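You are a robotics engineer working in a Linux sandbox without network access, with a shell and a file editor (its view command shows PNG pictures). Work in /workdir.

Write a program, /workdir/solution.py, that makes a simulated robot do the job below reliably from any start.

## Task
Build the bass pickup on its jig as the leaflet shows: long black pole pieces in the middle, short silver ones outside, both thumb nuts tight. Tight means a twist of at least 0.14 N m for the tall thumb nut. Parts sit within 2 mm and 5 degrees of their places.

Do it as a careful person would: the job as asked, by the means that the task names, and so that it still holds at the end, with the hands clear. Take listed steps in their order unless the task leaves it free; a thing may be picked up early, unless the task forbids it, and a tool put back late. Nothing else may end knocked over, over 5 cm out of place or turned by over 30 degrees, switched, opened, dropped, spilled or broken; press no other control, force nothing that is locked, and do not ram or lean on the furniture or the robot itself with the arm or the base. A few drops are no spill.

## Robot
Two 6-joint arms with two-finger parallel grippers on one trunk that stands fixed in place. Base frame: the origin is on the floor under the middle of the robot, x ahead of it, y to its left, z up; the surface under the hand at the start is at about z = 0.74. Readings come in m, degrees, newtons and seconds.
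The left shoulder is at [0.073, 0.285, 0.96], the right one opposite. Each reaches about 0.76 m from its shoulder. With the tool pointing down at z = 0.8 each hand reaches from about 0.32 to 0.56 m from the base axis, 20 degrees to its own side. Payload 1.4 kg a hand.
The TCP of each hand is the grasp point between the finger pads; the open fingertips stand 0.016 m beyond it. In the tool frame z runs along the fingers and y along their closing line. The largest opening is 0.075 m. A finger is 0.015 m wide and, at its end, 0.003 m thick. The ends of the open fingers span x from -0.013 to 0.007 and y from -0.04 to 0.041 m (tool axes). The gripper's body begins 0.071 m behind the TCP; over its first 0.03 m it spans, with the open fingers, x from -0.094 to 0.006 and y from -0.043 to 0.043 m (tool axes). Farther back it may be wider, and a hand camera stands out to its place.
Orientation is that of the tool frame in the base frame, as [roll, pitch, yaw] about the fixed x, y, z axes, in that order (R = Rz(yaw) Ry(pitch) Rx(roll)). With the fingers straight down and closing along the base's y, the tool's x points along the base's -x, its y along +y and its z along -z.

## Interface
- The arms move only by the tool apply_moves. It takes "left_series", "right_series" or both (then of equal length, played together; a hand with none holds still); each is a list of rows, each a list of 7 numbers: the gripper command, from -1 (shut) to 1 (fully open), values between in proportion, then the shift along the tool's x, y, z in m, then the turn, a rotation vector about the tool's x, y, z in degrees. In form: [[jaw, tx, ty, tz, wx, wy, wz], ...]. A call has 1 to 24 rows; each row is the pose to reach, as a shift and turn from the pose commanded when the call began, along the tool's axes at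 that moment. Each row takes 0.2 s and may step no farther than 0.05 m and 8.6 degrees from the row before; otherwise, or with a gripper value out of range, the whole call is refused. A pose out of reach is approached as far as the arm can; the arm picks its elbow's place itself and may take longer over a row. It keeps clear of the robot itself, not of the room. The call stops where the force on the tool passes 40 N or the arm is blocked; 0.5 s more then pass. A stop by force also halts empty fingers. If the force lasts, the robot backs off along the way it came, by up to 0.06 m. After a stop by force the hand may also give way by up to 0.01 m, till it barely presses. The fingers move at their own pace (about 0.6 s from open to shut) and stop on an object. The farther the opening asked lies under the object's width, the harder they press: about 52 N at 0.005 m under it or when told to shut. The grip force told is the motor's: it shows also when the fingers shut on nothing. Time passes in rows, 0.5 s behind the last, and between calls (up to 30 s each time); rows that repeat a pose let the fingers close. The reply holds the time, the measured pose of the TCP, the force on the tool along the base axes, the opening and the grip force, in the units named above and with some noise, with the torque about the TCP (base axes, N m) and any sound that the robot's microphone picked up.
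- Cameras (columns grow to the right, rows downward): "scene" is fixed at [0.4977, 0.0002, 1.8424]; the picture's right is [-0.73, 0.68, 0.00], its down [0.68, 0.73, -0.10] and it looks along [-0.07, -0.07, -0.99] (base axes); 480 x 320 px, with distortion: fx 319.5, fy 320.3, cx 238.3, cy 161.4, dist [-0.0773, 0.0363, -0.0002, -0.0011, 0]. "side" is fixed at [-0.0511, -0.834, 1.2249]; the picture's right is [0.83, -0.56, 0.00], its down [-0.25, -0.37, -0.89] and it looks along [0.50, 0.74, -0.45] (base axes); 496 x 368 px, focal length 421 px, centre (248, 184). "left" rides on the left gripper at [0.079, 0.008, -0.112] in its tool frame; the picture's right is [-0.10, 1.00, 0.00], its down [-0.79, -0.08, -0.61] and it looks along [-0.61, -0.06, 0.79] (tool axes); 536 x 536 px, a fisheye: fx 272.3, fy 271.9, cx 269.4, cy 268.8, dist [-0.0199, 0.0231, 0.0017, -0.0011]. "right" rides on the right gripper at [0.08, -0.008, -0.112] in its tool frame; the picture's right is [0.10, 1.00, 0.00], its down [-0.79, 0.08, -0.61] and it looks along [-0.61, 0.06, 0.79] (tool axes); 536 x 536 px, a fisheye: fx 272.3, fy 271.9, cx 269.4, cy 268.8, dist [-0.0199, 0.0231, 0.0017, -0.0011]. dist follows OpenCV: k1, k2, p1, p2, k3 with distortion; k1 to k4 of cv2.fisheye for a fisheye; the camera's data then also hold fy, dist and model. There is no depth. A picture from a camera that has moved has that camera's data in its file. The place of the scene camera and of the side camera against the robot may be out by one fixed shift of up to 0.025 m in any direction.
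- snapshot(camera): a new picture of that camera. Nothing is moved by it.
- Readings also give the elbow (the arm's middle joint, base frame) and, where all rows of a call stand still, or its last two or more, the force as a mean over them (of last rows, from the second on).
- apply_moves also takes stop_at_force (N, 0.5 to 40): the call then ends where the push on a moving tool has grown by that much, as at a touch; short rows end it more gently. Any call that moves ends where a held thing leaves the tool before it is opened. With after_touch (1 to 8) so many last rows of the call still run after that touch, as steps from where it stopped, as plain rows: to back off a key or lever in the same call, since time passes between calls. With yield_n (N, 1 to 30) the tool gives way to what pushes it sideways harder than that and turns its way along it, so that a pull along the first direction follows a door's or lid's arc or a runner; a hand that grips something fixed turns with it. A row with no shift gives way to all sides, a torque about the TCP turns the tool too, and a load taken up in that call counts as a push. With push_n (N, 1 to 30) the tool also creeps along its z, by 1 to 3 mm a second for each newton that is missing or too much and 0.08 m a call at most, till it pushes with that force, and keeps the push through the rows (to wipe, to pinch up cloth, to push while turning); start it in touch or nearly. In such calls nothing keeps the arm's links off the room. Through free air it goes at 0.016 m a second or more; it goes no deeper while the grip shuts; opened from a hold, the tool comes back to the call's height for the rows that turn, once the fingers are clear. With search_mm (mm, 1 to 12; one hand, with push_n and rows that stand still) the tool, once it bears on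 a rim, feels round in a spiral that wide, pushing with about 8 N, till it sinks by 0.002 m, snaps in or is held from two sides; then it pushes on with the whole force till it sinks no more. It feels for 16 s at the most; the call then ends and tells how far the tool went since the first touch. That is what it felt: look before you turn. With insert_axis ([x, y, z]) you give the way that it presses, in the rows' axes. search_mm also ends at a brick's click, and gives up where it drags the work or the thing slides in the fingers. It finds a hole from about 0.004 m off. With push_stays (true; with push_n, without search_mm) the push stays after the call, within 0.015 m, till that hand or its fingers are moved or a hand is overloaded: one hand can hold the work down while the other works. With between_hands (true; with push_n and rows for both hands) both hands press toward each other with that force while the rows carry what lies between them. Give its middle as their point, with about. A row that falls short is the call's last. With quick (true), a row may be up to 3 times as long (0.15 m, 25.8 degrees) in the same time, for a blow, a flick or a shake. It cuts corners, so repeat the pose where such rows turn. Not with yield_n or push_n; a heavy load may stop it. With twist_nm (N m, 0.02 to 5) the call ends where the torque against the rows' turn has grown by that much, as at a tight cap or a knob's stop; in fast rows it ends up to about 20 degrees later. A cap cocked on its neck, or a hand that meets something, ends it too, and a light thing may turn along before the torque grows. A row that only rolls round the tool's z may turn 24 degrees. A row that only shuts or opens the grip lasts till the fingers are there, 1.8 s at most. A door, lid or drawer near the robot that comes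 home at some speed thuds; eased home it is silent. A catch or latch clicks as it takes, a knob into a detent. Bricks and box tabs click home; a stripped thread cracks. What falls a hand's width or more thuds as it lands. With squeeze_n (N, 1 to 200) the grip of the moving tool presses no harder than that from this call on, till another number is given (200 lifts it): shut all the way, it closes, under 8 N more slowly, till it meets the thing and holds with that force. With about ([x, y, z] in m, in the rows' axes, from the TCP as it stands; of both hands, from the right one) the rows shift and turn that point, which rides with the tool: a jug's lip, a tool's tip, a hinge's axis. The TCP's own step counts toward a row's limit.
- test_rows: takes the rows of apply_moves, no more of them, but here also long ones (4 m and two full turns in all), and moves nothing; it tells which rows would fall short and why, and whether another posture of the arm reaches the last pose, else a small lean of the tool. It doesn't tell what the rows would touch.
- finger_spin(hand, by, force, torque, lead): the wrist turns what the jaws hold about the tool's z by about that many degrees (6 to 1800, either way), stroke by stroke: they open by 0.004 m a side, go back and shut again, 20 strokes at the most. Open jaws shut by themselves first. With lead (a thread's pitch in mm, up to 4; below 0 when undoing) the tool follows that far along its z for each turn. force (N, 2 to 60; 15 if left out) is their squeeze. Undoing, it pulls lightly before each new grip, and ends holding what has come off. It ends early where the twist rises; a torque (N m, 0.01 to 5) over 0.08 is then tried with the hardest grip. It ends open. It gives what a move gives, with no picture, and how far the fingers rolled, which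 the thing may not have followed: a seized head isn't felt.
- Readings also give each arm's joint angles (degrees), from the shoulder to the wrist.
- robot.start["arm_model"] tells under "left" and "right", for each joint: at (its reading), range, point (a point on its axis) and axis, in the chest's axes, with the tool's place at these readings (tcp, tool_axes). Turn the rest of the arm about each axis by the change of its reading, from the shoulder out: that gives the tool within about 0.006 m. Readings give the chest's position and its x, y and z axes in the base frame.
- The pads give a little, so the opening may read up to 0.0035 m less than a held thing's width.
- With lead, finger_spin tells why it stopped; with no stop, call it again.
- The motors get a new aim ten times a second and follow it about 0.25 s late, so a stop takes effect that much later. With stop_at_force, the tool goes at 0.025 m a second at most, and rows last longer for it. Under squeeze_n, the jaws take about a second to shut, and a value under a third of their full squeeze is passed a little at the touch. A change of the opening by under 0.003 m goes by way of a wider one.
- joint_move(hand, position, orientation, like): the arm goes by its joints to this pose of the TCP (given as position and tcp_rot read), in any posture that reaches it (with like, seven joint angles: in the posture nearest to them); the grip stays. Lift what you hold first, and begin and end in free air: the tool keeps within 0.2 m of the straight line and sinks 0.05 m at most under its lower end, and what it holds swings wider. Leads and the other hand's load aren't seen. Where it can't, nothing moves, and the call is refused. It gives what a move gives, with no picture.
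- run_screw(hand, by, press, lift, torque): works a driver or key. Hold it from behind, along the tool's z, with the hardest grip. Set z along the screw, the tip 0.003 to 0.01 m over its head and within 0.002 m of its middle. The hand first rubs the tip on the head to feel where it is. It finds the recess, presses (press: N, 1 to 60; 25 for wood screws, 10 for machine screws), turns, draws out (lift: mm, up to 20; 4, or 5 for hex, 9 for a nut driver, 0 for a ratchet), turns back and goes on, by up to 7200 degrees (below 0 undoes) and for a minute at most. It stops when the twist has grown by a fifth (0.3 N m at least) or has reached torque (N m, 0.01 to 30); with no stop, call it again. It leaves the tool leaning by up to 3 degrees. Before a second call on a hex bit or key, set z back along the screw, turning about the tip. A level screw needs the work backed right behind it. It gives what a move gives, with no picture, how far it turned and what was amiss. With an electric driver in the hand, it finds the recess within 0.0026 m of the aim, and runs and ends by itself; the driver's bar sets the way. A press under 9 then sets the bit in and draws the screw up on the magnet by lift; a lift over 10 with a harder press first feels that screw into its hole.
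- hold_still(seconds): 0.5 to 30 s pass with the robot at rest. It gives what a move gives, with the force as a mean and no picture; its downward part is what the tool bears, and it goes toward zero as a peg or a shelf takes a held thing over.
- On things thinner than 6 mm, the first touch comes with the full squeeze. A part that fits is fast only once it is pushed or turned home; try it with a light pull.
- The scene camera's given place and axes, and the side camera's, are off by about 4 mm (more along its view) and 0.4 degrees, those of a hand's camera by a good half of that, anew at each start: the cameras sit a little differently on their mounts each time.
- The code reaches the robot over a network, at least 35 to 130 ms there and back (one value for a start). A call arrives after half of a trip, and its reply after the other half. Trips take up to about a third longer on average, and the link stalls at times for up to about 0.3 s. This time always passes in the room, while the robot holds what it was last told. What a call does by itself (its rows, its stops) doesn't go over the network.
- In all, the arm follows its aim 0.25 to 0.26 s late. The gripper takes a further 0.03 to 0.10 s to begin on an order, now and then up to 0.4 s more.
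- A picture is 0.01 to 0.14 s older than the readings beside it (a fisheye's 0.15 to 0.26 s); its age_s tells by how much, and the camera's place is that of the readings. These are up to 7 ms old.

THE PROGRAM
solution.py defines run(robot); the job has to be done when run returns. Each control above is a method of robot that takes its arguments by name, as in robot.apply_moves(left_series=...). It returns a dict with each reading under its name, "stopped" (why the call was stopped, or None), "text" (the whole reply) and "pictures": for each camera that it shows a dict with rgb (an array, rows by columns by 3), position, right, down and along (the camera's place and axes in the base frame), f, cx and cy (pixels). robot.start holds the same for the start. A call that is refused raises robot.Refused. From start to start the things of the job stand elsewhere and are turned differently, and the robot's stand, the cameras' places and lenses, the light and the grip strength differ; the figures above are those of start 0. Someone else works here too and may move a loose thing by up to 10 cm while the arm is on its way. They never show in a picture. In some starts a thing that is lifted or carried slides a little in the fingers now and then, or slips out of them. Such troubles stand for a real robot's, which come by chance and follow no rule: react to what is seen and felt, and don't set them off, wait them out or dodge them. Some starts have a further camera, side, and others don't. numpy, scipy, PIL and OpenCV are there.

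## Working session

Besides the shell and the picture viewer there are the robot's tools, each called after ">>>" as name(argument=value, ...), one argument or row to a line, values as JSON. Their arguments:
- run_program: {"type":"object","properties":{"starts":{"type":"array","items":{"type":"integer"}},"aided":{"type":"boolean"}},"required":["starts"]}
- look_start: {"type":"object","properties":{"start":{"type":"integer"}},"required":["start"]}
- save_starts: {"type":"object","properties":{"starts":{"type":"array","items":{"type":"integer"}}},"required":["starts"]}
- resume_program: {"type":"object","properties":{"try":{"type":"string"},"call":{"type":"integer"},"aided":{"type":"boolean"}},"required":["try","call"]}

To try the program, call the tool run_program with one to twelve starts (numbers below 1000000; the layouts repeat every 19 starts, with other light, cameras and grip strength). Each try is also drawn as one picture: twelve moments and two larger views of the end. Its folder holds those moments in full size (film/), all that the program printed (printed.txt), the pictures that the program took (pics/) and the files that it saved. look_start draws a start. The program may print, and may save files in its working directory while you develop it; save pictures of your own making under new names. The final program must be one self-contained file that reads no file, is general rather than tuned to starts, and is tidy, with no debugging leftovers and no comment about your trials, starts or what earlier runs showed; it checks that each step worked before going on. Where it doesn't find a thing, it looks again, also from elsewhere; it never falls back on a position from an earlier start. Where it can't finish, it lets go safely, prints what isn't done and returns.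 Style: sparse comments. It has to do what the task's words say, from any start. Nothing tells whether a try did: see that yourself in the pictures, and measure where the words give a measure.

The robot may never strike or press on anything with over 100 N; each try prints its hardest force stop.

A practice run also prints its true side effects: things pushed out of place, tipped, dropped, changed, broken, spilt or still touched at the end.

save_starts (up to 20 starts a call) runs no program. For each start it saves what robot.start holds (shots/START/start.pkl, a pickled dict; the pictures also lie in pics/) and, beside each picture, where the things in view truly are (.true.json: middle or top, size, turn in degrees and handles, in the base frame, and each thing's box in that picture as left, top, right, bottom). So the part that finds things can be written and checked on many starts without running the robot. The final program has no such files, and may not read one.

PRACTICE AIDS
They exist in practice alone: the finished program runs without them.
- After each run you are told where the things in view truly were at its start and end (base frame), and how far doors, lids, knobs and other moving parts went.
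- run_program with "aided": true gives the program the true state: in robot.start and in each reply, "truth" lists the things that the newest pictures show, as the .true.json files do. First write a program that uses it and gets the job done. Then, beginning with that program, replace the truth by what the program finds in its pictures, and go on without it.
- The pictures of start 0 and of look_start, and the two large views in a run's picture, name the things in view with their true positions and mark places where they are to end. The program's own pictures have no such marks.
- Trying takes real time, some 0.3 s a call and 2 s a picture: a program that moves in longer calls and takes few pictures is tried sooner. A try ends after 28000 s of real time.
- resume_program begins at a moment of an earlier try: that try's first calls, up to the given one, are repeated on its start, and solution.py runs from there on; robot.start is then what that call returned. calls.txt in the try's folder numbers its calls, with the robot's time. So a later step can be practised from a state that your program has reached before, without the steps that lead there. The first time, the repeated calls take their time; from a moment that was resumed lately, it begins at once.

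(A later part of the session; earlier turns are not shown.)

```bash
cd /workdir/src; cat a_geom.py b_shape.py
```

```text
"""Builds the two-coil bass pickup on its jig."""
import collections
import contextlib
import itertools

import cv2
import numpy as np
from scipy import fft, ndimage
from scipy.spatial import ConvexHull
from scipy.spatial.transform import Rotation

cv2.setNumThreads(1)
MM = 0.001
DEG = np.pi / 180
TABLE = 0.74
UP = np.array([0.0, 0.0, 1.0])
UNITS = np.array([MM] * 3 + [DEG] * 3)
SIDE = {"left": -1, "right": 1}


# ---------------------------------------------------------------- frames

def turn(vector):
    return cv2.Rodrigues(np.asarray(vector, float))[0]


def turn_of(R):
    return Rotation.from_matrix(R[:3, :3]).as_rotvec()


def rot(axis, degrees):
    return turn(np.eye(3)["xyz".index(axis)] * degrees * DEG)


def frame(p=(0, 0, 0), R=None):
    T = np.eye(4)
    T[:3, 3] = p
    if R is not None:
        T[:3, :3] = R
    return T


def inv(T):
    R = T[:3, :3].T
    return frame(-R @ T[:3, 3], R)


def apply(T, points):
    return np.asarray(points, float) @ T[:3, :3].T + T[:3, 3]


def twist(x):
    return frame(x[:3], turn(x[3:]))


def untwist(T):
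    return np.r_[T[:3, 3], turn_of(T)]


def adjoint(T):
    A = np.zeros((6, 6))
    A[:3, :3] = A[3:, 3:] = T[:3, :3]
    A[:3, 3:] = np.cross(T[:3, 3], T[:3, :3].T).T
    return A


def shifted(T, by):
    return frame(T[:3, 3] + by, T[:3, :3])


def raised(T, mm):
    return shifted(T, UP * mm * MM)


def place(x=0.0, y=0.0, z=0.0, yaw=0.0):
    """A level frame from mm and degrees."""
    return frame(np.array([x, y, z]) * MM, rot("z", yaw))


def yaw_of(T):
    return np.arctan2(T[1, 0], T[0, 0]) / DEG


def tilt_of(T):
    return np.arccos(np.clip(T[2, 2], -1, 1)) / DEG


def wrap(degrees, period=360):
    return (degrees + period / 2) % period - period / 2


def norm(v):
    return float(np.linalg.norm(v))


def unit(v):
    return v / (np.linalg.norm(v, axis=-1, keepdims=True) + 1e-12)


def sigmas(*values):
    """Covariance of a pose from six standard deviations in mm and degrees."""
    return np.diag((np.array(values, float) * UNITS) ** 2)


def spread(xy, z, tilt, yaw):
    return sigmas(xy, xy, z, tilt, tilt, yaw)
# ---------------------------------------------------------------- shapes

class Slab:
    """An upright prism with rounded corners and round holes, given in mm."""

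    def __init__(self, length, width, corner, bottom, top, at=(0, 0), holes=(), rims="tb", flanked=True):
        self.half = np.array([length, width]) * MM / 2
        self.r = min(corner * MM, *self.half)
        self.z0, self.z1 = bottom * MM, top * MM
        self.at = np.array(at, float) * MM
        self.holes = [(np.array(h[:2]) * MM, h[2] * MM / 2) for h in holes]
        self.rims, self.flanked = rims, flanked

    def distance(self, xy, holes=True):
        q = np.abs(xy - self.at) - (self.half - self.r)
        d = np.hypot(np.maximum(q[..., 0], 0), np.maximum(q[..., 1], 0))
        d += np.minimum(np.maximum(q[..., 0], q[..., 1]), 0) - self.r
        for c, r in self.holes if holes else ():
            d = np.maximum(d, r - np.hypot(xy[..., 0] - c[0], xy[..., 1] - c[1]))
        return d

    def outline(self, step):
        """Runs of points with their outward normals."""
        core = self.half - self.r
        for k, sign in itertools.product((0, 1), (1, -1)):
            count = int(round(2 * core[1 - k] / step))
            if count:
                n = np.eye(2)[k] * sign
                along = ((np.arange(count) + 0.5) / count * 2 - 1) * core[1 - k]
                yield self.at + n * self.half + np.outer(along, np.eye(2)[1 - k]), np.tile(n, (count, 1))
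        arcs = [(self.at + core * s, self.r, s, 1) for s in QUADRANTS if self.r > 0]
        arcs += [(c, r, s, -1) for c, r in self.holes for s in QUADRANTS]
        for c, r, s, out in arcs:
            count = max(2, int(round(r * np.pi / 2 / step * 1.5)))
            a = (np.arange(count) + 0.5) / count * np.pi / 2
            n = np.c_[np.cos(a), np.sin(a)] * s
            yield c + r * n, n * out

    def flanks(self, eye):
        """Upright edges that show from the eye."""
        core = self.half - self.r
        for s in QUADRANTS:
            c = self.at + core * s
            d = eye[:2] - c
            if self.r == 0:
                if (d * s).max() > 0:
                    yield c, s / np.sqrt(2)
            elif norm(d) > self.r:
                for side in (1, -1):
                    a = np.arctan2(d[1], d[0]) + side * np.arccos(self.r / norm(d))
                    n = np.array([np.cos(a), np.sin(a)])
                    if (n * s).min() >= 0:
                        yield c + self.r * n, n

    def blocks(self, points, eye, grow=0.0):
        d = eye - points
        d[np.abs(d) < 1e-9] = 1e-9
        a = (np.r_[self.at - self.half, self.z0] - grow - points) / d
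        b = (np.r_[self.at + self.half, self.z1] + grow - points) / d
        near = np.maximum(np.minimum(a, b).max(1), 0)
        far = np.minimum(np.maximum(a, b).min(1), 1)
        hit = near < far
        if hit.any():
            t = near[hit, None] + (far - near)[hit, None] * np.linspace(0.02, 0.98, 9)
            xy = points[hit, None, :2] + t[..., None] * d[hit, None, :2]
            hit[hit] = self.distance(xy).min(1) < grow
        return hit


QUADRANTS = [np.array(s, float) for s in itertools.product((1, -1), repeat=2)]


def disc(diameter, bottom, top, at=(0, 0), **more):
    return Slab(diameter, diameter, diameter, bottom, top, at, **more)


def mirrored(x, y):
    return sorted({(sx * x, sy * y) for sx in (1, -1) for sy in (1, -1)})


class Shape:
    """A part made of slabs: origin under its middle, x along it, z up."""

    def __init__(self, slabs, step=1.5):
        self.slabs, self.step = slabs, step * MM
        self.high = np.max([np.r_[s.at + s.half, s.z1] for s in slabs], 0)
        self.middle = np.array([0, 0, self.high[2] / 2])
        self.radius = norm(self.high - self.middle)
        rows = []
        for slab in slabs:
            for xy, n in slab.outline(self.step):
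                for rim, z, up in (("t", slab.z1, 1), ("b", slab.z0, -1)):
                    if rim not in slab.rims:
                        continue
                    keep = np.ones(len(xy), bool)
                    for other in slabs:
                        if other is not slab and other.z0 < z - up * 1e-5 < other.z1:
                            keep &= other.distance(xy + n * 1e-4, holes=False) > 0
                    one = np.ones(len(xy))
                    rows.append(np.c_[xy, z * one, n, 0 * one, up * one][keep])
        self.rims = np.vstack(rows)

    def edges(self, eye):
        """Points, tangents and outward directions of the edges that show from the eye."""
        p, n, up = self.rims[:, :3], self.rims[:, 3:6], self.rims[:, 6]
        facing = (((eye - p) * n).sum(1) > 0) | ((eye[2] - p[:, 2]) * up > 0)
        rows = [np.c_[p, np.cross(UP, n), n + np.outer(up, UP)][facing]]
        for slab in self.slabs:
            count = int((slab.z1 - slab.z0) / self.step * 1.5)
            if count > 1 and slab.flanked:
                z = slab.z0 + (np.arange(count) + 0.5) / count * (slab.z1 - slab.z0)
                for xy, out in slab.flanks(eye):
                    row = np.tile(np.r_[xy, 0, UP, out, 0], (count, 1))
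                    row[:, 2] = z
                    rows.append(row)
        rows = np.vstack(rows)
        rows = rows[~self.blocks(rows[:, :3] + rows[:, 6:9] * 0.12 * MM, eye)]
        return rows[:, :3], rows[:, 3:6], rows[:, 6:9]

    def blocks(self, points, eye, grow=0.0):
        hidden = np.zeros(len(points), bool)
        for slab in self.slabs:
            hidden |= slab.blocks(points, eye, grow)
        return hidden

    def clearance(self, points):
        """How far the points are from the part, if they come down from above."""
        above = np.min([np.maximum(s.distance(points[..., :2], holes=False), points[..., 2] - s.z1) for s in self.slabs], 0)
        return np.maximum(above, min(s.z0 for s in self.slabs) - 3 * MM - points[..., 2])


class Jaws:
    """The fingers and the gripper's body in the tool frame, as the hand's camera sees them."""
    middle, radius = np.zeros(3), 1.0

    def __init__(self, width):
        inner, tip, kink, corner = (6.5, 0, 15.2), (6.5, 2.8, 15.2), (6.5, 7.45, -11.45), (6.45, 20.2, -42)
        heel, back = (-10.84, -0.33, 8), (-54.9, 2.78, -40)
        waist = [kink, (6.5, 0, -11.45), (-22, 0, -11.45), (-15, 7.45, -11.45)]
        blocks = [waist + [inner, tip, heel, (-1, 0, 15.2), (-1, 1.5, 15.2)],
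                  waist + [corner, back, (6.5, 4, -56), (6.5, 27, -56), (-60, 0, -56), (-60, 20, -56)]]
        lines = [(tip, kink, 0.1, 0.9, 16), (kink, corner, 0.08, 0.85, 24), (inner, tip, 0.3, 0.7, 3),
                 (heel, back, 0.1, 0.8, 30)]
        self.hulls = [ConvexHull(np.array(list(itertools.product((-94, 6), (-47, 47), (-56, -200)))) * MM).equations]
        rows = []
        for side in (1, -1):
            def put(p):
                return (np.array(p, float) * MM + [0, width / 2, 0]) * [1, side, 1]
            for a, b, start, end, count in lines:
                a, b = put(a), put(b)
                rows.append(np.c_[a + np.outer(np.linspace(start, end, count), b - a), np.tile(unit(b - a), (count, 1))])
            self.hulls += [ConvexHull(put(block)).equations for block in blocks]
        self.rows = np.vstack(rows)

    def edges(self, eye):
        return self.rows[:, :3], self.rows[:, 3:], np.zeros((len(self.rows), 3))

    def blocks(self, points, eye, grow=0.0):
        hidden = np.zeros(len(points), bool)
        for planes in self.hulls:
            a, b = points @ planes[:, :3].T + planes[:, 3] - grow, planes[:, :3] @ eye + planes[:, 3] - grow
            t = a / np.where(np.abs(a - b) < 1e-12, 1e-12, a - b)
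            hidden |= np.where(a > 0, np.where(b > 0, 2, t), 0).max(1) < np.where(b > 0, t, 1).min(1)
        return hidden


# ---------------------------------------------------------------- the parts

def bores(places, diameter):
    return [(*p, diameter) for p in places]


STUDS, PINS = mirrored(60, 0), mirrored(39.5, 16)
INNER, OUTER = mirrored(9.5, 16), mirrored(28.5, 16)
RACK_HOLES = mirrored(15, 17) + mirrored(45, 17)
COIL_HOLES = bores(mirrored(9.5, 0) + mirrored(28.5, 0), 10)
JIG_TOP, STUD_TOP, PLATE_TOP, PIN_TOP = 20.0, 34.8, 1.6, 19.0


def pole(length, body, end, chamfer):
    """The glossy flanks of the black ones mirror what is behind them, so these look thinner than they are."""
    return Shape([disc(body, 1, length - 1, rims=""), disc(end, chamfer, length - chamfer)], 1.0)


SHAPES = {
    "jig": Shape([Slab(184.1, 79.8, 0, 2, JIG_TOP)] + [disc(4.8, JIG_TOP, STUD_TOP, p) for p in STUDS]
                 + [disc(6.8, JIG_TOP, 21.1, p, rims="t") for p in mirrored(82, 29.8)], 2.0),
    "tray": Shape([Slab(130, 170.4, 0, 0, 5.4)]
                  + [Slab(4.7, 21.7, 0, 5.4, 14, (x, 63.6)) for x in (-45, -20, 20, 45)]
                  + [Slab(5.7, w, 0, 5.4, 14, (x, y)) for x in (-25, 25) for y, w in ((20.6, 23.6), (-39.7, 49.8))], 2.5),
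    "rack": Shape([Slab(121.8, 61.9, 4, 5, 12.1, holes=bores(RACK_HOLES, 10.6), rims="t"),
                   Slab(121.8, 61.9, 0, 0, 5, rims="b")], 2.0),
    "leaflet": Shape([Slab(420, 281, 0, -60, 0, rims="t", flanked=False)], 6.0),
    "plate": Shape([Slab(98, 59, 4.2, 0, PLATE_TOP), Slab(137, 17.1, 6.1, 0, PLATE_TOP, holes=bores(STUDS, 5.5))]
                   + [disc(2.5, PLATE_TOP, PIN_TOP, p) for p in PINS]
                   + [Slab(6, 1.5, 0, PLATE_TOP, 4.8, p) for p in mirrored(19, 11.7)]),
    "spacer": Shape([Slab(48, 8, 0, 0, 5.9, holes=bores(mirrored(16, 0), 3.3))], 1.0),
    "bar": Shape([Slab(69, 21, 0, 0, 6)], 1.2),
    "coil": Shape([Slab(90, 20.7, 9.1, 11.4, 12.6, holes=COIL_HOLES + bores(mirrored(39.5, 0), 3.6), rims="t"),
                   Slab(88, 18.7, 9.1, 1.2, 11.4, holes=COIL_HOLES, rims=""), Slab(90, 20.7, 9.1, 0, 1.2, rims="b")]),
    "long pole": pole(28, 8.7, 8.5, 0.65),
    "short pole": pole(25, 9.45, 8.4, 0.4),
    "shell": Shape([Slab(98.1, 59.1, 4.2, 0, 21.5, holes=bores(INNER + OUTER, 10.4)),
                    Slab(137, 17.1, 6.2, 0, 3, holes=bores(STUDS, 5.5))]),
    "nut": Shape([disc(11.5, 0, 19), disc(20, 19, 28.5)], 1.2),
}
```

```bash
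cd /workdir/src; cat c_view.py d_world.py
```

```text
# ---------------------------------------------------------------- pictures

class View:
    """A picture with its lens; T is the camera's pose in the room."""

    def __init__(self, picture):
        self.rgb = np.asarray(picture["rgb"], np.float32)
        self.focal = np.array([picture["f"], picture.get("fy", picture["f"])])
        self.centre = np.array([picture["cx"], picture["cy"]])
        self.dist = np.r_[picture.get("dist", []), np.zeros(5)]
        self.fisheye = picture.get("model") == "fisheye"
        u, _, vt = np.linalg.svd(np.array([picture["right"], picture["down"], picture["along"]], float).T)
        self.T = frame(picture["position"], u @ vt)
        self.slopes = {}

    def lens(self, p):
        x, y, z, k = p[..., 0], p[..., 1], p[..., 2], self.dist
        if self.fisheye:
            r = np.hypot(x, y) + 1e-12
            a = np.arctan2(r, z)
            s = a * a
            scale = a * (1 + s * (k[0] + s * (k[1] + s * (k[2] + s * k[3])))) / r
            return np.stack([x * scale, y * scale], -1) * self.focal + self.centre
        z = np.maximum(z, 1e-3)
        x, y = x / z, y / z
        s = x * x + y * y
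        scale = 1 + s * (k[0] + s * (k[1] + s * k[4]))
        u = x * scale + 2 * k[2] * x * y + k[3] * (s + 2 * x * x)
        v = y * scale + 2 * k[3] * x * y + k[2] * (s + 2 * y * y)
        return np.stack([u, v], -1) * self.focal + self.centre

    def rays(self, uv):
        x = (uv - self.centre) / self.focal
        a = np.linalg.norm(x, axis=-1, keepdims=True)
        return np.concatenate([unit(x) * np.sin(a), np.cos(a)], -1)

    def within(self, uv, border=4):
        rows, cols = self.rgb.shape[:2]
        ok = (uv >= border).all(-1) & (uv[..., 0] < cols - 1 - border) & (uv[..., 1] < rows - 1 - border)
        if self.fisheye:
            ok &= np.linalg.norm(uv - self.centre, axis=-1) < 1.1 * self.focal[0] - border
        return ok

    def sample(self, uv, image=None, how=cv2.INTER_CUBIC):
        image = self.rgb if image is None else image
        return cv2.remap(image, np.ascontiguousarray(uv, np.float32), None, how, borderMode=cv2.BORDER_REPLICATE)

    def slope(self, blur):
        """The colour gradient's tensor, scaled so that all clear edges count alike."""
        if blur not in self.slopes:
            image = cv2.GaussianBlur(np.sqrt(self.rgb + 8), (0, 0), blur)
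            gx, gy = (cv2.Sobel(image, -1, *d, ksize=1) for d in ((1, 0), (0, 1)))
            xx, xy, yy = (cv2.transform(a * b, np.ones((1, 3))) for a, b in ((gx, gx), (gx, gy), (gy, gy)))
            self.slopes[blur] = np.dstack([xx, xy, yy]) / (xx + yy + (0.9 / blur) ** 2)[..., None]
        return self.slopes[blur]


class Outline:
    """The edge points of a shape that a picture can show, in the shape's own frame."""

    def __init__(self, view, shape, pose, screens=()):
        """pose takes the shape to the camera; screens are (shape, pose in the camera) that may hide it."""
        self.view = view
        p, t, out = shape.edges(inv(pose)[:3, 3])
        probe = apply(pose, p + out * 0.12 * MM)
        keep = view.within(view.lens(probe))
        for other, T in screens:
            back = inv(T)
            keep[keep] = ~other.blocks(apply(back, probe[keep]), back[:3, 3], 0.8 * MM * isinstance(other, Jaws))
        self.p, self.t = p[keep], t[keep]

    def project(self, pose):
        """Pixels, their normals, and how the pixels move with a twist of the shape."""
        p, e = apply(pose, self.p), 1e-5
        uv = self.view.lens(p)
        by_shift = np.stack([self.view.lens(p + e * pose[:3, k]) - uv for k in range(3)], -1) / e
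        by_turn = np.cross(self.p[:, None, :], by_shift)
        t = unit(np.einsum("nij,nj->ni", by_shift, self.t))
        return uv, np.c_[t[:, 1], -t[:, 0]], np.concatenate([by_shift, by_turn], -1)

    def reach(self, pose, cov):
        """How many pixels the edges may be off."""
        J = self.project(pose)[2]
        return np.sqrt(np.einsum("nia,ab,nib->", J, cov, J) / len(J))

    def search(self, pose, cov, tries):
        """The pose within cov whose edges lie best on the picture's, by narrowing random search."""
        uv, n, J = self.project(pose)
        pick = RNG.permutation(len(uv))[:220]
        uv, n, J = uv[pick], n[pick], J[pick]
        weights = np.c_[n[:, 0] ** 2, 2 * n[:, 0] * n[:, 1], n[:, 1] ** 2].astype(np.float32)
        root = np.linalg.cholesky(cov)
        J = J @ root
        reach, axes = np.linalg.eigh(np.einsum("nia,nib->ab", J, J) / len(uv))
        reach = np.sqrt(np.maximum(reach, 1e-9))
        J = (J @ axes).reshape(-1, 6).T.astype(np.float32)
        x = RNG.normal(size=(tries, 6)) * 1.2
        x[0] = 0
        for blur in (3.0, 3.0, 2.0, 2.0, 1.2, 1.2, 1.2):
            if blur > 1.2 and reach[-1] < blur:
                continue
            at = uv.astype(np.float32) + (x.astype(np.float32) @ J).reshape(len(x), -1, 2)
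            score = np.einsum("hnk,nk->h", self.view.sample(at, self.view.slope(blur), cv2.INTER_LINEAR), weights)
            score = score / len(uv) - 0.004 * (x ** 2).sum(1)
            best = x[np.argsort(-score)[:int(tries / 100 * blur)]]
            noise = RNG.normal(size=(tries // 3, 6)) * np.minimum(0.5 * blur / reach, 0.6)
            x = np.vstack([best, best[RNG.integers(len(best), size=len(noise))] + noise])
        return pose @ twist(root @ axes @ x[0])

    def peaks(self, uv, n, reach):
        """The three clearest edges along each normal: their offsets and strengths."""
        s = np.arange(-reach - 0.5, reach + 0.51, 0.25)
        line = uv[:, None] + s[None, :, None] * n[:, None]
        t = np.c_[-n[:, 1], n[:, 0]][:, None]
        colour = sum(self.view.sample(line + k * t) for k in (-0.8, 0, 0.8)) / 3
        step = np.linalg.norm(colour[:, 4:] - colour[:, :-4], axis=-1)
        a, b, c = step[:, :-2], step[:, 1:-1], step[:, 2:]
        top = (b > a) & (b >= c)
        where = s[3:-3] + 0.125 * (a - c) / np.where(top, a - 2 * b + c, -1)
        g = b / np.sqrt(colour[:, 3:-3].mean(-1).clip(0) + 30)
        strength = np.where(top, g * g / (g * g + 1.0), 0) * (g / (g.max(1, keepdims=True) + 1e-6)) ** 0.5
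        order = np.argsort(-strength, 1)[:, :3]
        return np.take_along_axis(where, order, 1), np.take_along_axis(strength, order, 1)

    def refine(self, pose, prior, cov, widths):
        """Draws the edges onto the picture's. Gives the pose, its covariance and each point's weight."""
        uv, n, J = self.project(pose)
        J = np.einsum("ni,nia->na", n, J)
        where, strength = self.peaks(uv, n, 2 * widths[0])
        info, offset, x = np.linalg.inv(cov), untwist(inv(prior) @ pose), np.zeros(6)
        rows = np.arange(len(uv))
        for width in np.repeat(widths, 2):
            w = strength * np.exp(-0.5 * ((where - (J @ x)[:, None]) / width) ** 2)
            k = w.argmax(1)
            w, target = w[rows, k], where[rows, k]
            A = J.T * w / EDGE_NOISE ** 2
            x = np.linalg.solve(A @ J + info, A @ target - info @ offset)
        self.weight, self.miss = w, target - J @ x
        return pose @ twist(x), np.linalg.inv(A @ J + info), w


EDGE_NOISE = 1.0
RNG = np.random.default_rng(0)


Match = collections.namedtuple("Match", "pose cov quality outline")


def fit(view, shape, prior, cov, screens=(), tries=1200, guess=None):
    """The shape's pose in the camera, its covariance, and the share of its edges that were found."""
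    pose = prior if guess is None else guess
    for stage in range(4):
        outline = Outline(view, shape, pose, screens)
        if len(outline.p) < 12:
            return Match(prior, cov, 0.0, outline)
        if stage < 2:
            reach = outline.reach(pose, cov)
            if reach > (1.0, 6.0)[stage]:
                pose = outline.search(pose, cov * (1, 3 / reach)[stage] ** 2, int(tries * np.clip(reach / 5, 0.4, 4)))
        else:
            pose, after, weight = outline.refine(pose, prior, cov, ((2, 1.4, 1, 0.7, 0.5), (1, 0.7, 0.5, 0.4))[stage - 2])
    return Match(pose, after, float(weight.mean()), outline)


class Template:
    """The edges that a part shows from above when it rests in one way, for a search over the table."""

    def __init__(self, shape, rest, height, cell, yaws=(0, 180)):
        self.rest, self.z, self.cell = rest, height * MM, cell * MM
        p, t, _ = shape.edges(apply(inv(rest), UP * 5))
        p, t = apply(rest, p), t @ rest[:3, :3].T
        keep = (np.abs(t[:, 2]) < 0.5) & (np.abs(p[:, 2] - self.z) < 8 * MM)
        self.p = p[keep, :2] / self.cell
        way = np.exp(2j * np.arctan2(t[keep, 0], -t[keep, 1]))
        weight = 1 / (1 + 0.9 * (way * way.mean().conj()).real)
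        self.taps = way.conj() * weight / weight.sum()
        self.half = int(np.linalg.norm(self.p, axis=1).max()) + 2
        self.yaws = np.arange(*yaws, 1.7 / self.half / DEG)

    def field(self, view, mask, xs, ys, lift):
        """The picture's edge directions on a grid at the template's height, and how well it shows each cell."""
        camera = view.camera().T
        grid = np.stack(np.broadcast_arrays(xs[:, None], ys, TABLE + self.z + lift * MM), -1)
        p = apply(inv(camera), grid).astype(np.float32)
        uv = view.lens(p)
        image = cv2.GaussianBlur(np.sqrt(view.sample(uv, how=cv2.INTER_LINEAR) + 8), (0, 0), 0.8)
        gx, gy = (cv2.Sobel(image, -1, *d, ksize=1) for d in ((0, 1), (1, 0)))
        xx, xy, yy = (cv2.transform(a * b, np.ones((1, 3))) for a, b in ((gx, gx), (gx, gy), (gy, gy)))
        near = 0.25 ** 2 / np.einsum("ijk,ijk->ij", p, p)
        weight = view.sample(uv, mask, cv2.INTER_LINEAR) * near ** 3 * ((camera[2, 3] - TABLE) / 0.25) ** 3
        return (xx - yy + 2j * xy) / (xx + yy + 0.15) * weight, weight

    def spots(self, views, masks, box, count, blur=0.7, lift=0):
        """The best places within the box (x0, x1, y0, y1), as (score, frame)."""
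        pad = self.half * self.cell
        xs, ys = (np.arange(a - pad, b + pad + self.cell, self.cell) for a, b in (box[:2], box[2:]))
        size = fft.next_fast_len(len(xs)), fft.next_fast_len(len(ys))
        field, weight = np.zeros(size, np.complex64), np.full(size, 0.01, np.float32)
        for view, mask in zip(views, masks):
            camera = view.camera().T
            i, j = (np.flatnonzero(np.abs(axis - camera[k, 3]) < 1.3 * (camera[2, 3] - TABLE) + 0.05)
                    for k, axis in enumerate((xs, ys)))
            if min(len(i), len(j)) > 4:
                f, w = self.field(view, mask, xs[i], ys[j], lift)
                field[i[0]:i[-1] + 1, j[0]:j[-1] + 1] += f
                weight[i[0]:i[-1] + 1, j[0]:j[-1] + 1] += w
        spectrum = ndimage.fourier_gaussian(fft.fft2(field / weight), blur)
        best, turned = np.full(size, -1, np.float32), np.zeros(size, np.float32)
        for yaw in self.yaws:
            kernel = np.zeros(size, np.complex64)
            i, j = np.round(self.p @ rot("z", yaw)[:2, :2].T).astype(int).T
            np.add.at(kernel, (-i, -j), self.taps * np.exp(-2j * yaw * DEG))
            score = fft.ifft2(spectrum * fft.fft2(kernel)).real
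            turned[score > best] = yaw
            best = np.maximum(best, score)
        inner = np.s_[self.half:len(xs) - self.half, self.half:len(ys) - self.half]
        best, turned, found = best[inner].copy(), turned[inner], []
        for _ in range(count):
            i, j = np.unravel_index(best.argmax(), best.shape)
            T = frame((xs[i + self.half], ys[j + self.half], TABLE + lift * MM), rot("z", turned[i, j]))
            found.append((float(best[i, j]), T @ self.rest))
            cv2.circle(best, (int(j), int(i)), max(6, self.half // 2), -1, -1)
        return found


def lying(radius, length, slope=0.0):
    """A round part on its side; the radius is that of its lower end."""
    T = frame(UP * radius * MM * np.cos(slope * DEG), rot("y", 90 - slope))
    return shifted(T, [-length * MM / 2, 0, 0])


LYING = {"nut": lying(5.75, 28.5, 12.6), "long pole": lying(4.75, 28), "short pole": lying(4.75, 25),
         "spacer": frame(np.array([0, 3, 4]) * MM, rot("x", 90))}


def templates(kind, *rests):
    return kind, [Template(SHAPES[kind], *rest) for rest in rests]


TEMPLATES = dict([
    templates("jig", (place(), JIG_TOP, 3, (55, 125))),
    templates("leaflet", (frame(UP * 0.132, rot("x", 70)), 0, 5, (-125, -55))),
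    templates("tray", (place(), 7, 3, (0, 360))),
    templates("rack", (place(), 12, 2.5)),
    templates("shell", (place(), 21.5, 2.5)),
    templates("plate", (place(), 3, 2.5)),
    templates("coil", (place(), 12.6, 2)),
    templates("bar", (place(), 6, 2)),
    templates("spacer", (place(), 6, 1.5), (LYING["spacer"], 8, 1.5)),
    templates("nut", (place(), 28.5, 1.5, (0, 1)), (LYING["nut"], 9, 2, (0, 360))),
    templates("long pole", (place(), 27.5, 1.5, (0, 1)), (LYING["long pole"], 5, 1.5)),
    templates("short pole", (place(), 24.5, 1.5, (0, 1)), (LYING["short pole"], 5, 1.5))])


# ---------------------------------------------------------------- what is known

STATES = 312
PICTURE_ERROR = spread(0.06, 0.06, 0.05, 0.04)


class Pose:
    """A frame, and how it changes with the errors of all that is estimated."""

    def __init__(self, T, H):
        self.T, self.H = T, H

    def __matmul__(self, other):
        if isinstance(other, Pose):
            return Pose(self.T @ other.T, adjoint(inv(other.T)) @ self.H + other.H)
        return Pose(self.T @ other, adjoint(inv(other)) @ self.H)

    def inv(self):
        return Pose(inv(self.T), -adjoint(self.T) @ self.H)


def known(T):
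    return Pose(T, np.zeros((6, STATES)))


def along_sight(thing, seen, most):
    """The blur of a picture's edges makes a small thing seem nearer or farther than it is."""
    sight = thing.shape.middle - inv(seen)[:3, 3]
    error = unit(sight) * min(most * MM, sight @ sight / (800 * thing.shape.high[0]))
    return np.outer(*[np.r_[error, 0, 0, 0]] * 2)


def picture_error(thing, seen):
    return PICTURE_ERROR + along_sight(thing, seen, 9) * (thing.shape.high[0] < 0.03)


class World:
    """One Kalman filter over the arms' errors, the cameras' mounts and the things' poses."""

    def __init__(self):
        self.P = np.zeros((STATES, STATES))
        self.owners, self.things, self.refuted, self.used = [], [], [], 0
        self.cameras = collections.deque(Frame(self, np.eye(4), np.zeros((6, 6))) for _ in range(16))
        self.free = [Thing(self) for _ in range(26)]

    def allot(self, owner, cov):
        at = slice(self.used, self.used + len(cov))
        self.used = at.stop
        self.P[at, at] = cov
        self.owners.append(owner)
        return at

    def cov(self, pose):
        return pose.H @ self.P @ pose.H.T

    def learn(self, pose, before, T, after):
        """The pose, so far known within before, is found to be T within after."""
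        gain = np.linalg.solve(before, pose.H @ self.P).T
        change = gain @ untwist(inv(pose.T) @ T)
        self.P -= gain @ (before - after) @ gain.T
        self.P = (self.P + self.P.T) / 2
        for owner in self.owners:
            owner.correct(change[owner.at])

    def assume(self, pose, T, cov):
        before = self.cov(pose) + PICTURE_ERROR * 0.01
        gain = before @ np.linalg.inv(before + cov)
        self.learn(pose, before, pose.T @ twist(gain @ untwist(inv(pose.T) @ T)), before - gain @ before)

    def keep(self, view):
        """Makes a picture usable after its arm has moved on."""
        camera = self.cameras[0]
        self.cameras.rotate()
        camera.put(view.camera(), 0.0)
        view.camera = lambda: camera.pose
        return view

    def add(self, kind, pose, cov, parent=None):
        thing = self.free.pop()
        thing.kind, thing.shape, thing.seat, thing.fresh = kind, SHAPES[kind], None, False
        thing.put(pose, cov, parent)
        self.things.append(thing)
        return thing

    def forget(self, thing):
        for child in [t for t in self.things if t.parent is thing]:
            self.forget(child)
        thing.put(known(np.eye(4)), 0.0)
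        self.things.remove(thing)
        self.free.append(thing)

    @contextlib.contextmanager
    def supposing(self):
        """What is learnt within is unlearnt afterwards."""
        P, states = self.P.copy(), [dict(vars(owner)) for owner in self.owners]
        things, free = list(self.things), list(self.free)
        yield
        self.P, self.things, self.free = P, things, free
        for owner, state in zip(self.owners, states):
            vars(owner).update(state)

    def all(self, *kinds):
        return [t for t in self.things if t.kind in kinds]

    def screens(self, camera, thing, T):
        """What may hide the thing at T in the camera."""
        back, centre = inv(camera.T), apply(T, thing.shape.middle)
        found = []
        for other in self.things:
            U = back @ other.T
            c = apply(U, other.shape.middle)
            if other is not thing and (
                    norm(unit(c) - unit(centre)) < 1.3 * (other.shape.radius / norm(c) + thing.shape.radius / norm(centre))):
                found.append((other.shape, U))
        return found

    def match(self, view, thing, slack=0.0, guess=None):
        seen = view.camera().inv() @ thing.pose
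        before = self.cov(seen) + picture_error(thing, seen.T) + slack
        screens = view.screens + self.screens(view.camera(), thing, seen.T)
        return seen, before, fit(view, thing.shape, seen.T, before, screens, guess=guess)

    def observe(self, view, thing, *slacks, least=0.35, gain=0.06, guess=None):
        """Corrects the estimate by the thing's edges; the slacks say how it may have moved. Gives the quality."""
        seen, before, best = self.match(view, thing, guess=guess)
        taken = None
        for slack in slacks:
            if best.quality < 0.72:
                wider = self.match(view, thing, slack)
                shown = min(1.0, (len(wider[2].outline.p) + 1) / (len(best.outline.p) + 1))
                if wider[2].quality * shown > max(best.quality + gain, least):
                    (seen, before, best), taken = wider, slack
        if best.quality < least:
            return best.quality
        if taken is not None:
            thing.loosen(taken)
        if (np.abs(untwist(inv(seen.T) @ best.pose)) > np.array([3, 3, 3, 1.5, 1.5, 1.5]) * UNITS).any():
            self.learn(seen, before, best.pose, before)
            seen = view.camera().inv() @ thing.pose
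            before = self.cov(seen) + picture_error(thing, seen.T)
            pose, after, _ = best.outline.refine(best.pose, seen.T, before, (0.7, 0.5, 0.4))
            best = best._replace(pose=pose, cov=after)
        self.learn(seen, before, best.pose, best.cov)
        return best.quality


class Frame:
    """An estimated frame: in the room, in a hand or on another thing."""

    def __init__(self, world, T, cov):
        self.world, self.local, self.parent = world, T, None
        self.at = world.allot(self, cov)

    def correct(self, change):
        self.local = self.local @ twist(change)

    @property
    def pose(self):
        own = known(self.local)
        own.H[:, self.at] = np.eye(6)
        return self.parent.pose @ own if self.parent else own

    @property
    def T(self):
        return self.parent.T @ self.local if self.parent else self.local

    def loosen(self, cov):
        self.world.P[self.at, self.at] += cov

    def put(self, pose, cov, parent=None):
        """From now on it is at this pose, give or take cov, and moves with its parent."""
        P = self.world.P
        pose = parent.pose.inv() @ pose if parent else pose
        across = pose.H @ P
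        own = across @ pose.H.T + cov
        P[self.at], P[:, self.at] = across, across.T
        P[self.at, self.at] = own
        self.local, self.parent = pose.T, parent


class Thing(Frame):
    def __init__(self, world):
        super().__init__(world, np.eye(4), np.zeros((6, 6)))
        self.kind = self.shape = self.seat = self.fresh = None

    @property
    def centre(self):
        return apply(self.T, self.shape.middle)
```

```bash
cd /workdir/src; cat e_arm.py
```

```text
# ---------------------------------------------------------------- the arms

LOWEST = np.array([-148, -88, 26, -88, 2, -118.0])
HIGHEST = np.array([173, 118, 175, 88, 178, 118.0])
WRIST = np.array([[0, 0, 1.0], [0, 1, 0], [-1, 0, 0]])
LINKS = [(0.02, 0, 0), (0, 0, 0.264), (0.245, 0, 0.06), (0.074, 0, 0), (0, 0, 0), (0.1663, 0, -0.044)]
BACKLASH = np.array([0.16, 0.04, 0.02, 0.02, 0.08, 0.1])
FRICTION = np.array([0.4, 1.0, 0.9, 0.6, 0.5, 0.6])
NUDGE_ERROR = np.array([0.06, 0.1, 0.15, 0.08, 0.08, 0.1])
# What to expect, and how surely: each joint's offset, its give under load and its backlash, then the shoulder's pose.
ARM_ERRORS = np.array([np.r_[0, 0.5, -0.6, 0.5, 0, 0, 0, -0.7, -0.5, -6.4, -1, 0, np.zeros(10), -0.74, 0],
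                       np.r_[0.5, 0.6, 0.6, 2.4, 1.7, 2.4, 0.01, 0.5, 1, 1.7, 2, 1, BACKLASH, 20, 20, 20, 0.25, 0.3, 0.01]])
STAND = (0.188, 0.33, 0.91)
HAND_CORNERS = np.array([*itertools.product((-94, 6), (-45, 45), (-60, -110)), *itertools.product([6], (-40, 40), [15]),
                         *itertools.product([90], (-45, 45), [-112])]) * MM
SUBSETS = np.array(list(itertools.product((0, 1), repeat=6)), float)


def shoulder(side):
    return np.array([0.06, -0.3 * side, 0.96])


def forward(side, q):
    """The tool's frame, and its twist for a degree of each joint."""
    axes = np.array([(0, 0, side), (0, 1, 0), (0, 1, 0), (0, 1, 0), (0, 0, -side), (side, 0, 0)], float)
    R, p, lines = np.eye(3), shoulder(side), []
    for axis, angle, link in zip(axes, q - np.array([0, 0, 90, 0, 90, 0]), LINKS):
        lines.append(np.r_[p, R @ axis])
        R = R @ turn(axis * angle * DEG)
        p = p + R @ link
    R, lines = R @ WRIST, np.array(lines)
    return frame(p, R), np.c_[np.cross(lines[:, 3:], p - lines[:, :3]) @ R, lines[:, 3:] @ R].T * DEG


def inverse(side, T):
    """Joint angles for one or many tool frames. Out of reach, the elbow comes out straight."""
    R = T[..., :3, :3]
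    w = T[..., :3, 3] - R @ [0.044, 0, 0.1663] - shoulder(side)
    a = np.arctan2(w[..., 1], w[..., 0])
    c, s = np.cos(a)[..., None], np.sin(a)[..., None]
    M = R @ WRIST.T
    ahead, across = c * M[..., 0, :] + s * M[..., 1, :], c * M[..., 1, :] - s * M[..., 0, :]
    pitch = np.arctan2(-M[..., 2, 0], ahead[..., 0])
    x, z = np.hypot(w[..., 0], w[..., 1]) - 0.02 - 0.074 * np.cos(pitch), w[..., 2] + 0.074 * np.sin(pitch)
    d, upper, lower = np.hypot(x, z), 0.264, np.hypot(0.245, 0.06)
    lift = np.pi / 2 - np.arctan2(z, x) - np.arccos(np.clip((upper ** 2 + d * d - lower ** 2) / (2 * upper * d), -1, 1))
    elbow = np.arccos(np.clip((d * d - upper ** 2 - lower ** 2) / (2 * upper * lower), -1, 1)) + np.arctan2(0.06, 0.245)
    return np.stack([side * a, lift, elbow, pitch - lift - elbow + np.pi / 2,
                     np.pi / 2 - side * np.arcsin(np.clip(across[..., 0], -1, 1)),
                     side * np.arctan2(-across[..., 2], across[..., 1])], -1) / DEG


def downward(yaw, pitch=0.0):
    """Fingers down, closing level, their tips leaning toward the yaw by the pitch."""
    return rot("z", yaw) @ rot("y", 180 - pitch)


def read_pose(reply, name):
    return frame(reply[name + "_position"], Rotation.from_euler("xyz", reply[name + "_tcp_rot"], degrees=True).as_matrix())


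class Mishap(Exception):
    """A step went wrong and is to be tried again."""


class Arm:
    """Moves in true places; its joint readings are off by errors that the world's filter follows."""

    def __init__(self, robot, world, name):
        self.robot, self.world, self.name, self.side = robot, world, name, SIDE[name]
        self.error = ARM_ERRORS[0].copy()
        self.at = world.allot(self, np.diag(ARM_ERRORS[1] ** 2))
        self.friction, self.extra = np.array([FRICTION, FRICTION]), np.zeros((2, 6))
        self.q, self.held, self.hold, self.opening, self.mounted = None, None, None, 0.075, False
        self.troubles = []
        ahead = frame((0.43, -0.3 * self.side, 0.8), downward(0))
        self.locate(inverse(self.side, ahead))
        world.assume(self.pose, shifted(ahead, [1.5 * MM, 0, 0]), sigmas(1.4, 1.2, 1.4, 99, 99, 99))
        self.q = None
        self.take(robot.start)
        self.sent = self.q.copy()
        view = View(robot.start["pictures"][name])
        self.mount = Frame(world, inv(read_pose(robot.start, name)) @ view.T, spread(2.3, 2.3, 0.15, 0.15))
        self.mount.parent = self

    def correct(self, change):
        self.error = self.error + change
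        self.locate(self.q)

    def locate(self, q):
        self.q = q
        by_error = np.c_[np.eye(6), np.diag(self.load(q)), np.eye(6)]
        at_shoulder = frame(shoulder(self.side))
        self.base = at_shoulder @ twist(self.error[18:] * UNITS) @ inv(at_shoulder)
        T, self.J = forward(self.side, q + by_error @ self.error[:18])
        self.T = self.base @ T
        self.pose = known(self.T)
        self.pose.H[:, self.at] = np.c_[self.J @ by_error, adjoint(inv(T) @ at_shoulder) * UNITS]

    def load(self, q):
        T, J = forward(self.side, q)
        return T[2, :3] @ (J[:3] + np.cross(J[3:].T, [0, 0, -0.1]).T) / DEG

    def take(self, reply):
        self.reply, self.width = reply, reply[self.name + "_gripper_width"]
        q = np.array(reply[self.name + "_joint angles"], float)[[0, 1, 3, 4, 5, 6]]
        T, J = forward(self.side, q)
        weight = 1 / (np.array([0.1] * 3 + [0.04] * 3) * UNITS)
        A = J * weight[:, None]
        q += np.linalg.solve(A.T @ A + np.eye(6) / 0.04 ** 2, A.T @ (untwist(inv(T) @ read_pose(reply, self.name)) * weight))
        if self.q is not None:
            moved, P, i = q - self.q, self.world.P, np.arange(self.at.start, self.at.stop)
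            self.error[12:18] = np.clip(self.error[12:18] - moved * (np.abs(moved) > 0.06), -BACKLASH, BACKLASH)
            keep = np.where(np.abs(moved) > 2 * BACKLASH + 0.1, 0, 0.8)
            P[i[12:18]] *= keep[:, None]
            P[:, i[12:18]] *= keep
            P[i[12:18], i[12:18]] += (0.3 * BACKLASH + 0.02) ** 2
            P[i[:6], i[:6]] += 0.006 ** 2 * (np.abs(moved) + np.abs(moved).mean())
        self.locate(q)

    def ideal(self, T):
        return inverse(self.side, inv(self.base) @ T)

    def angles(self, T):
        """The joint readings at which the tool truly is at T."""
        q = self.ideal(T)
        return q - self.error[:6] - self.error[6:12] * self.load(q)

    def margin(self, T):
        """Degrees to the nearest joint limit, or about as many to the robot's stand."""
        q = self.ideal(T) - self.error[:6]
        x, y, z = np.moveaxis(T[..., :3, :3] @ HAND_CORNERS.T + T[..., :3, 3:], -2, 0)
        clear = np.max([x - STAND[0], np.abs(y) - STAND[1], z - STAND[2]], 0).min(-1)
        return np.minimum(np.minimum(q - LOWEST, HIGHEST - q).min(-1), clear / (2 * MM))

    def shunned(self, T):
        """A cost for frames like those at which something went wrong."""
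        q = self.ideal(T)
        return sum(weight * np.exp(-((q - bad) ** 2).sum(-1) / 400) for bad, weight in self.troubles)

    def call(self, series, **options):
        try:
            reply = self.robot.apply_moves(**{self.name + "_series": series}, **options)
        except self.robot.Refused as refusal:
            self.aim_anew()
            return str(refusal)
        self.take(reply)
        stopped = reply["stopped"]
        if "out of reach" in reply["text"]:
            self.troubles.append((self.sent - self.error[:6], 10))
            stopped = stopped or "a pose is out of reach"
        if stopped:
            self.aim_anew()
        return stopped

    def aim_anew(self):
        """Rows count from the commanded pose, which is not known once a move has ended early."""
        self.sent = self.q.copy()
        for back in (0, 2, 5):
            if self.command(np.clip(self.q - back * np.array([1, 0.4, 0, 0, 0, 0]), LOWEST + back, HIGHEST - back)):
                return

    def command(self, q):
        """Sets the commanded pose outright."""
        T = forward(self.side, q)[0]
        try:
            self.take(self.robot.joint_move(
                hand=self.name, position=T[:3, 3].tolist(), like=np.insert(q, 2, 0).tolist(),
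                orientation=Rotation.from_matrix(T[:3, :3]).as_euler("xyz", degrees=True).tolist()))
        except self.robot.Refused:
            return False
        self.sent = q
        return True

    def send(self, rows, opening=None, **options):
        """Sends joint angles, a row for each. Gives the reason if the robot stopped."""
        self.opening = self.opening if opening is None else opening
        rows = np.clip(rows, LOWEST - [0, 0, 8, 0, 0, 0], HIGHEST)
        way = [self.sent]
        for q in rows:
            x = untwist(inv(forward(self.side, way[-1])[0]) @ forward(self.side, q)[0])
            size = max(norm(x[:3]) / 0.048, norm(x[3:]) / (8.4 * DEG))
            way += [q] if size < 1 else list(np.linspace(way[-1], q, int(np.abs(q - way[-1]).max() / 1.5) + 3)[1:])
        for i in range(1, len(way), 24):
            back = inv(forward(self.side, self.sent)[0])
            moves = [untwist(back @ forward(self.side, q)[0]) / np.array([1] * 3 + [DEG] * 3) for q in way[i:i + 24]]
            self.sent = way[i + len(moves) - 1]
            stopped = self.call([[self.jaw(), *map(float, move)] for move in moves], **options)
            if stopped:
                return stopped

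    def jaw(self):
        return float(np.clip(self.opening / 0.0375 - 1, -1, 1))

    def play(self, rows, opening=None, **options):
        stopped = self.send(rows, opening, **options)
        if stopped:
            raise Mishap(stopped.split(";")[0])

    def steps(self, waypoints):
        """Rows that lead through the waypoints, in steps that the robot takes."""
        way = np.array([self.sent, *waypoints])
        way = np.vstack([np.linspace(a, b, int(np.abs(b - a).max() / 3) + 2)[:-1] for a, b in zip(way, way[1:])] + [way[-1]])
        frames = [forward(self.side, q)[0] for q in way]
        x = np.array([untwist(inv(a) @ b) for a, b in zip(frames, frames[1:])])
        cost = np.maximum(np.linalg.norm(x[:, :3], axis=1) / 0.042, np.linalg.norm(x[:, 3:], axis=1) / (8 * DEG))
        done = np.r_[0, np.cumsum(cost + 1e-9)]
        at = np.linspace(0, done[-1], int(done[-1]) + 2)[1:]
        return np.stack([np.interp(at, done, way[:, j]) for j in range(6)], 1)

    def drag(self, direction, extra=0.0):
        """How far the command has to lead for the joints to move."""
        ahead, back = self.friction + extra
        return np.where(direction > 0, ahead, -back) * (direction != 0)

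    @staticmethod
    def lack(direction, short):
        """What each joint's lead lacked, in either direction."""
        return np.array([np.clip(sign * short, -0.4, 0.4) * (direction == sign) for sign in (1, -1)])

    def go(self, *frames, opening=None, free=False):
        """Through the frames by the joints, leading each joint by its friction, which moves in free air teach."""
        goals = [self.angles(T) for T in frames]
        last = goals[-1] - goals[-2]
        direction = np.sign(last) * (np.abs(last) > 0.3)
        lead = goals[-1] + self.drag(direction) * 0.85
        self.play([*self.steps(goals), lead, lead, goals[-1]], opening)
        self.extra *= 0.6
        if free:
            lack = self.lack(direction * (np.abs(last) > 2), goals[-1] - self.q)
            self.friction = np.clip(self.friction + 0.2 * lack, 0.6 * FRICTION, 1.5 * FRICTION)

    def line(self, T, step=15, opening=None):
        """Straight to T, so many mm a row. The joints are led from the first row on, so that they start together."""
        x = untwist(inv(self.T) @ T)
        count = int(max(norm(x[:3]) / MM, norm(x[3:]) / DEG * 5) / step - 0.01) + 1
        rows = np.array([self.angles(self.T @ twist(x * (i + 1) / count)) for i in range(count)])
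        total = rows[-1] - self.q
        led = rows + 0.85 * self.drag(np.sign(total) * (np.abs(total) > 0.3))
        self.play([*led, led[-1], led[-1], rows[-1]], opening)
        self.extra *= 0.6

    def rise(self, mm=30, opening=None):
        self.line(raised(self.T, mm), opening=opening)

    def led(self, frames, share):
        """Rows from the first frame through the others, in which each moving joint is led by a share of its friction."""
        rows = np.array([self.angles(T) for T in frames])
        rate = np.gradient(rows, axis=0)
        rows += share * self.drag(np.sign(rate) * (np.abs(rate) > 0.1))
        return [*rows[1:], rows[-1]]

    def nudge(self, change):
        """Small joint moves: a short kick frees a joint from its friction for a moment."""
        direction = np.sign(change)
        change = change + (direction * BACKLASH + self.error[12:18]).clip(-2 * BACKLASH, 2 * BACKLASH) * (direction != 0)
        goal, drag, far = self.q + change, self.drag(direction, self.extra), np.abs(change) > 0.55
        kick = np.where(far, goal + 0.85 * drag, self.q + drag + 2.5 * change)
        rows = [*self.steps([np.where(far, kick, self.q)])] * int(far.any())
        self.play([*rows, kick, goal, goal])
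        self.extra = np.clip(0.9 * self.extra + 0.5 * self.lack(direction, goal - self.q), -0.4 * FRICTION, 0.4 * FRICTION)

    def best_nudge(self, miss, by_joint):
        """The joint moves that leave the least error, given that each moved joint lands a little off."""
        A = by_joint[None] * SUBSETS[:, None, :]
        size = (by_joint ** 2).sum(0)
        change = np.linalg.solve(A.transpose(0, 2, 1) @ A + np.diag(0.003 * size + 1e-6), (miss @ A)[..., None])[..., 0]
        left = ((change @ by_joint.T - miss) ** 2).sum(1)
        scatter = SUBSETS * NUDGE_ERROR ** 2 + np.minimum(0.35 * np.abs(change), 0.2) ** 2
        k = np.argmin(left + 0.6 * scatter @ size)
        return change[k] * SUBSETS[k]

    def miss(self, T):
        """The way to T in mm and degrees (along the pads, across them and up), and what each joint does to it."""
        across = unit(self.T[:3, 1] * [1, 1, 0])
        axes = np.kron(np.eye(2), np.array([np.cross(across, UP), across, UP]) @ self.T[:3, :3]) / UNITS[:, None]
        return axes @ untwist(inv(self.T) @ T), axes @ self.J

    def settle(self, T, tolerance, tries=6):
        for _ in range(tries):
            miss, J = self.miss(T)
            change = self.best_nudge(miss / tolerance, J / np.array(tolerance)[:, None])
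            if (np.abs(miss) < tolerance).all() or not change.any():
                return
            self.nudge(change)

    def grip(self, opening, **options):
        self.play([self.sent] * 2, opening, **options)

    def view(self, picture=None):
        view = View(picture or self.robot.snapshot(camera=self.name)["pictures"][self.name])
        view.camera = lambda: self.mount.pose
        view.screens = [(Jaws(self.width), inv(self.mount.local))]
        return view

    def find_mount(self, view):
        """The fingers in the picture tell where the camera sits on the hand."""
        seen = self.mount.pose.inv() @ self.pose
        before = self.world.cov(seen) + spread(0.25, 0.25, 0.05, 0.05)
        best = fit(view, Jaws(self.width), seen.T, before, tries=3000)
        self.mounted = best.quality > 0.6
        if self.mounted:
            self.world.learn(seen, before, best.pose, best.cov)
```

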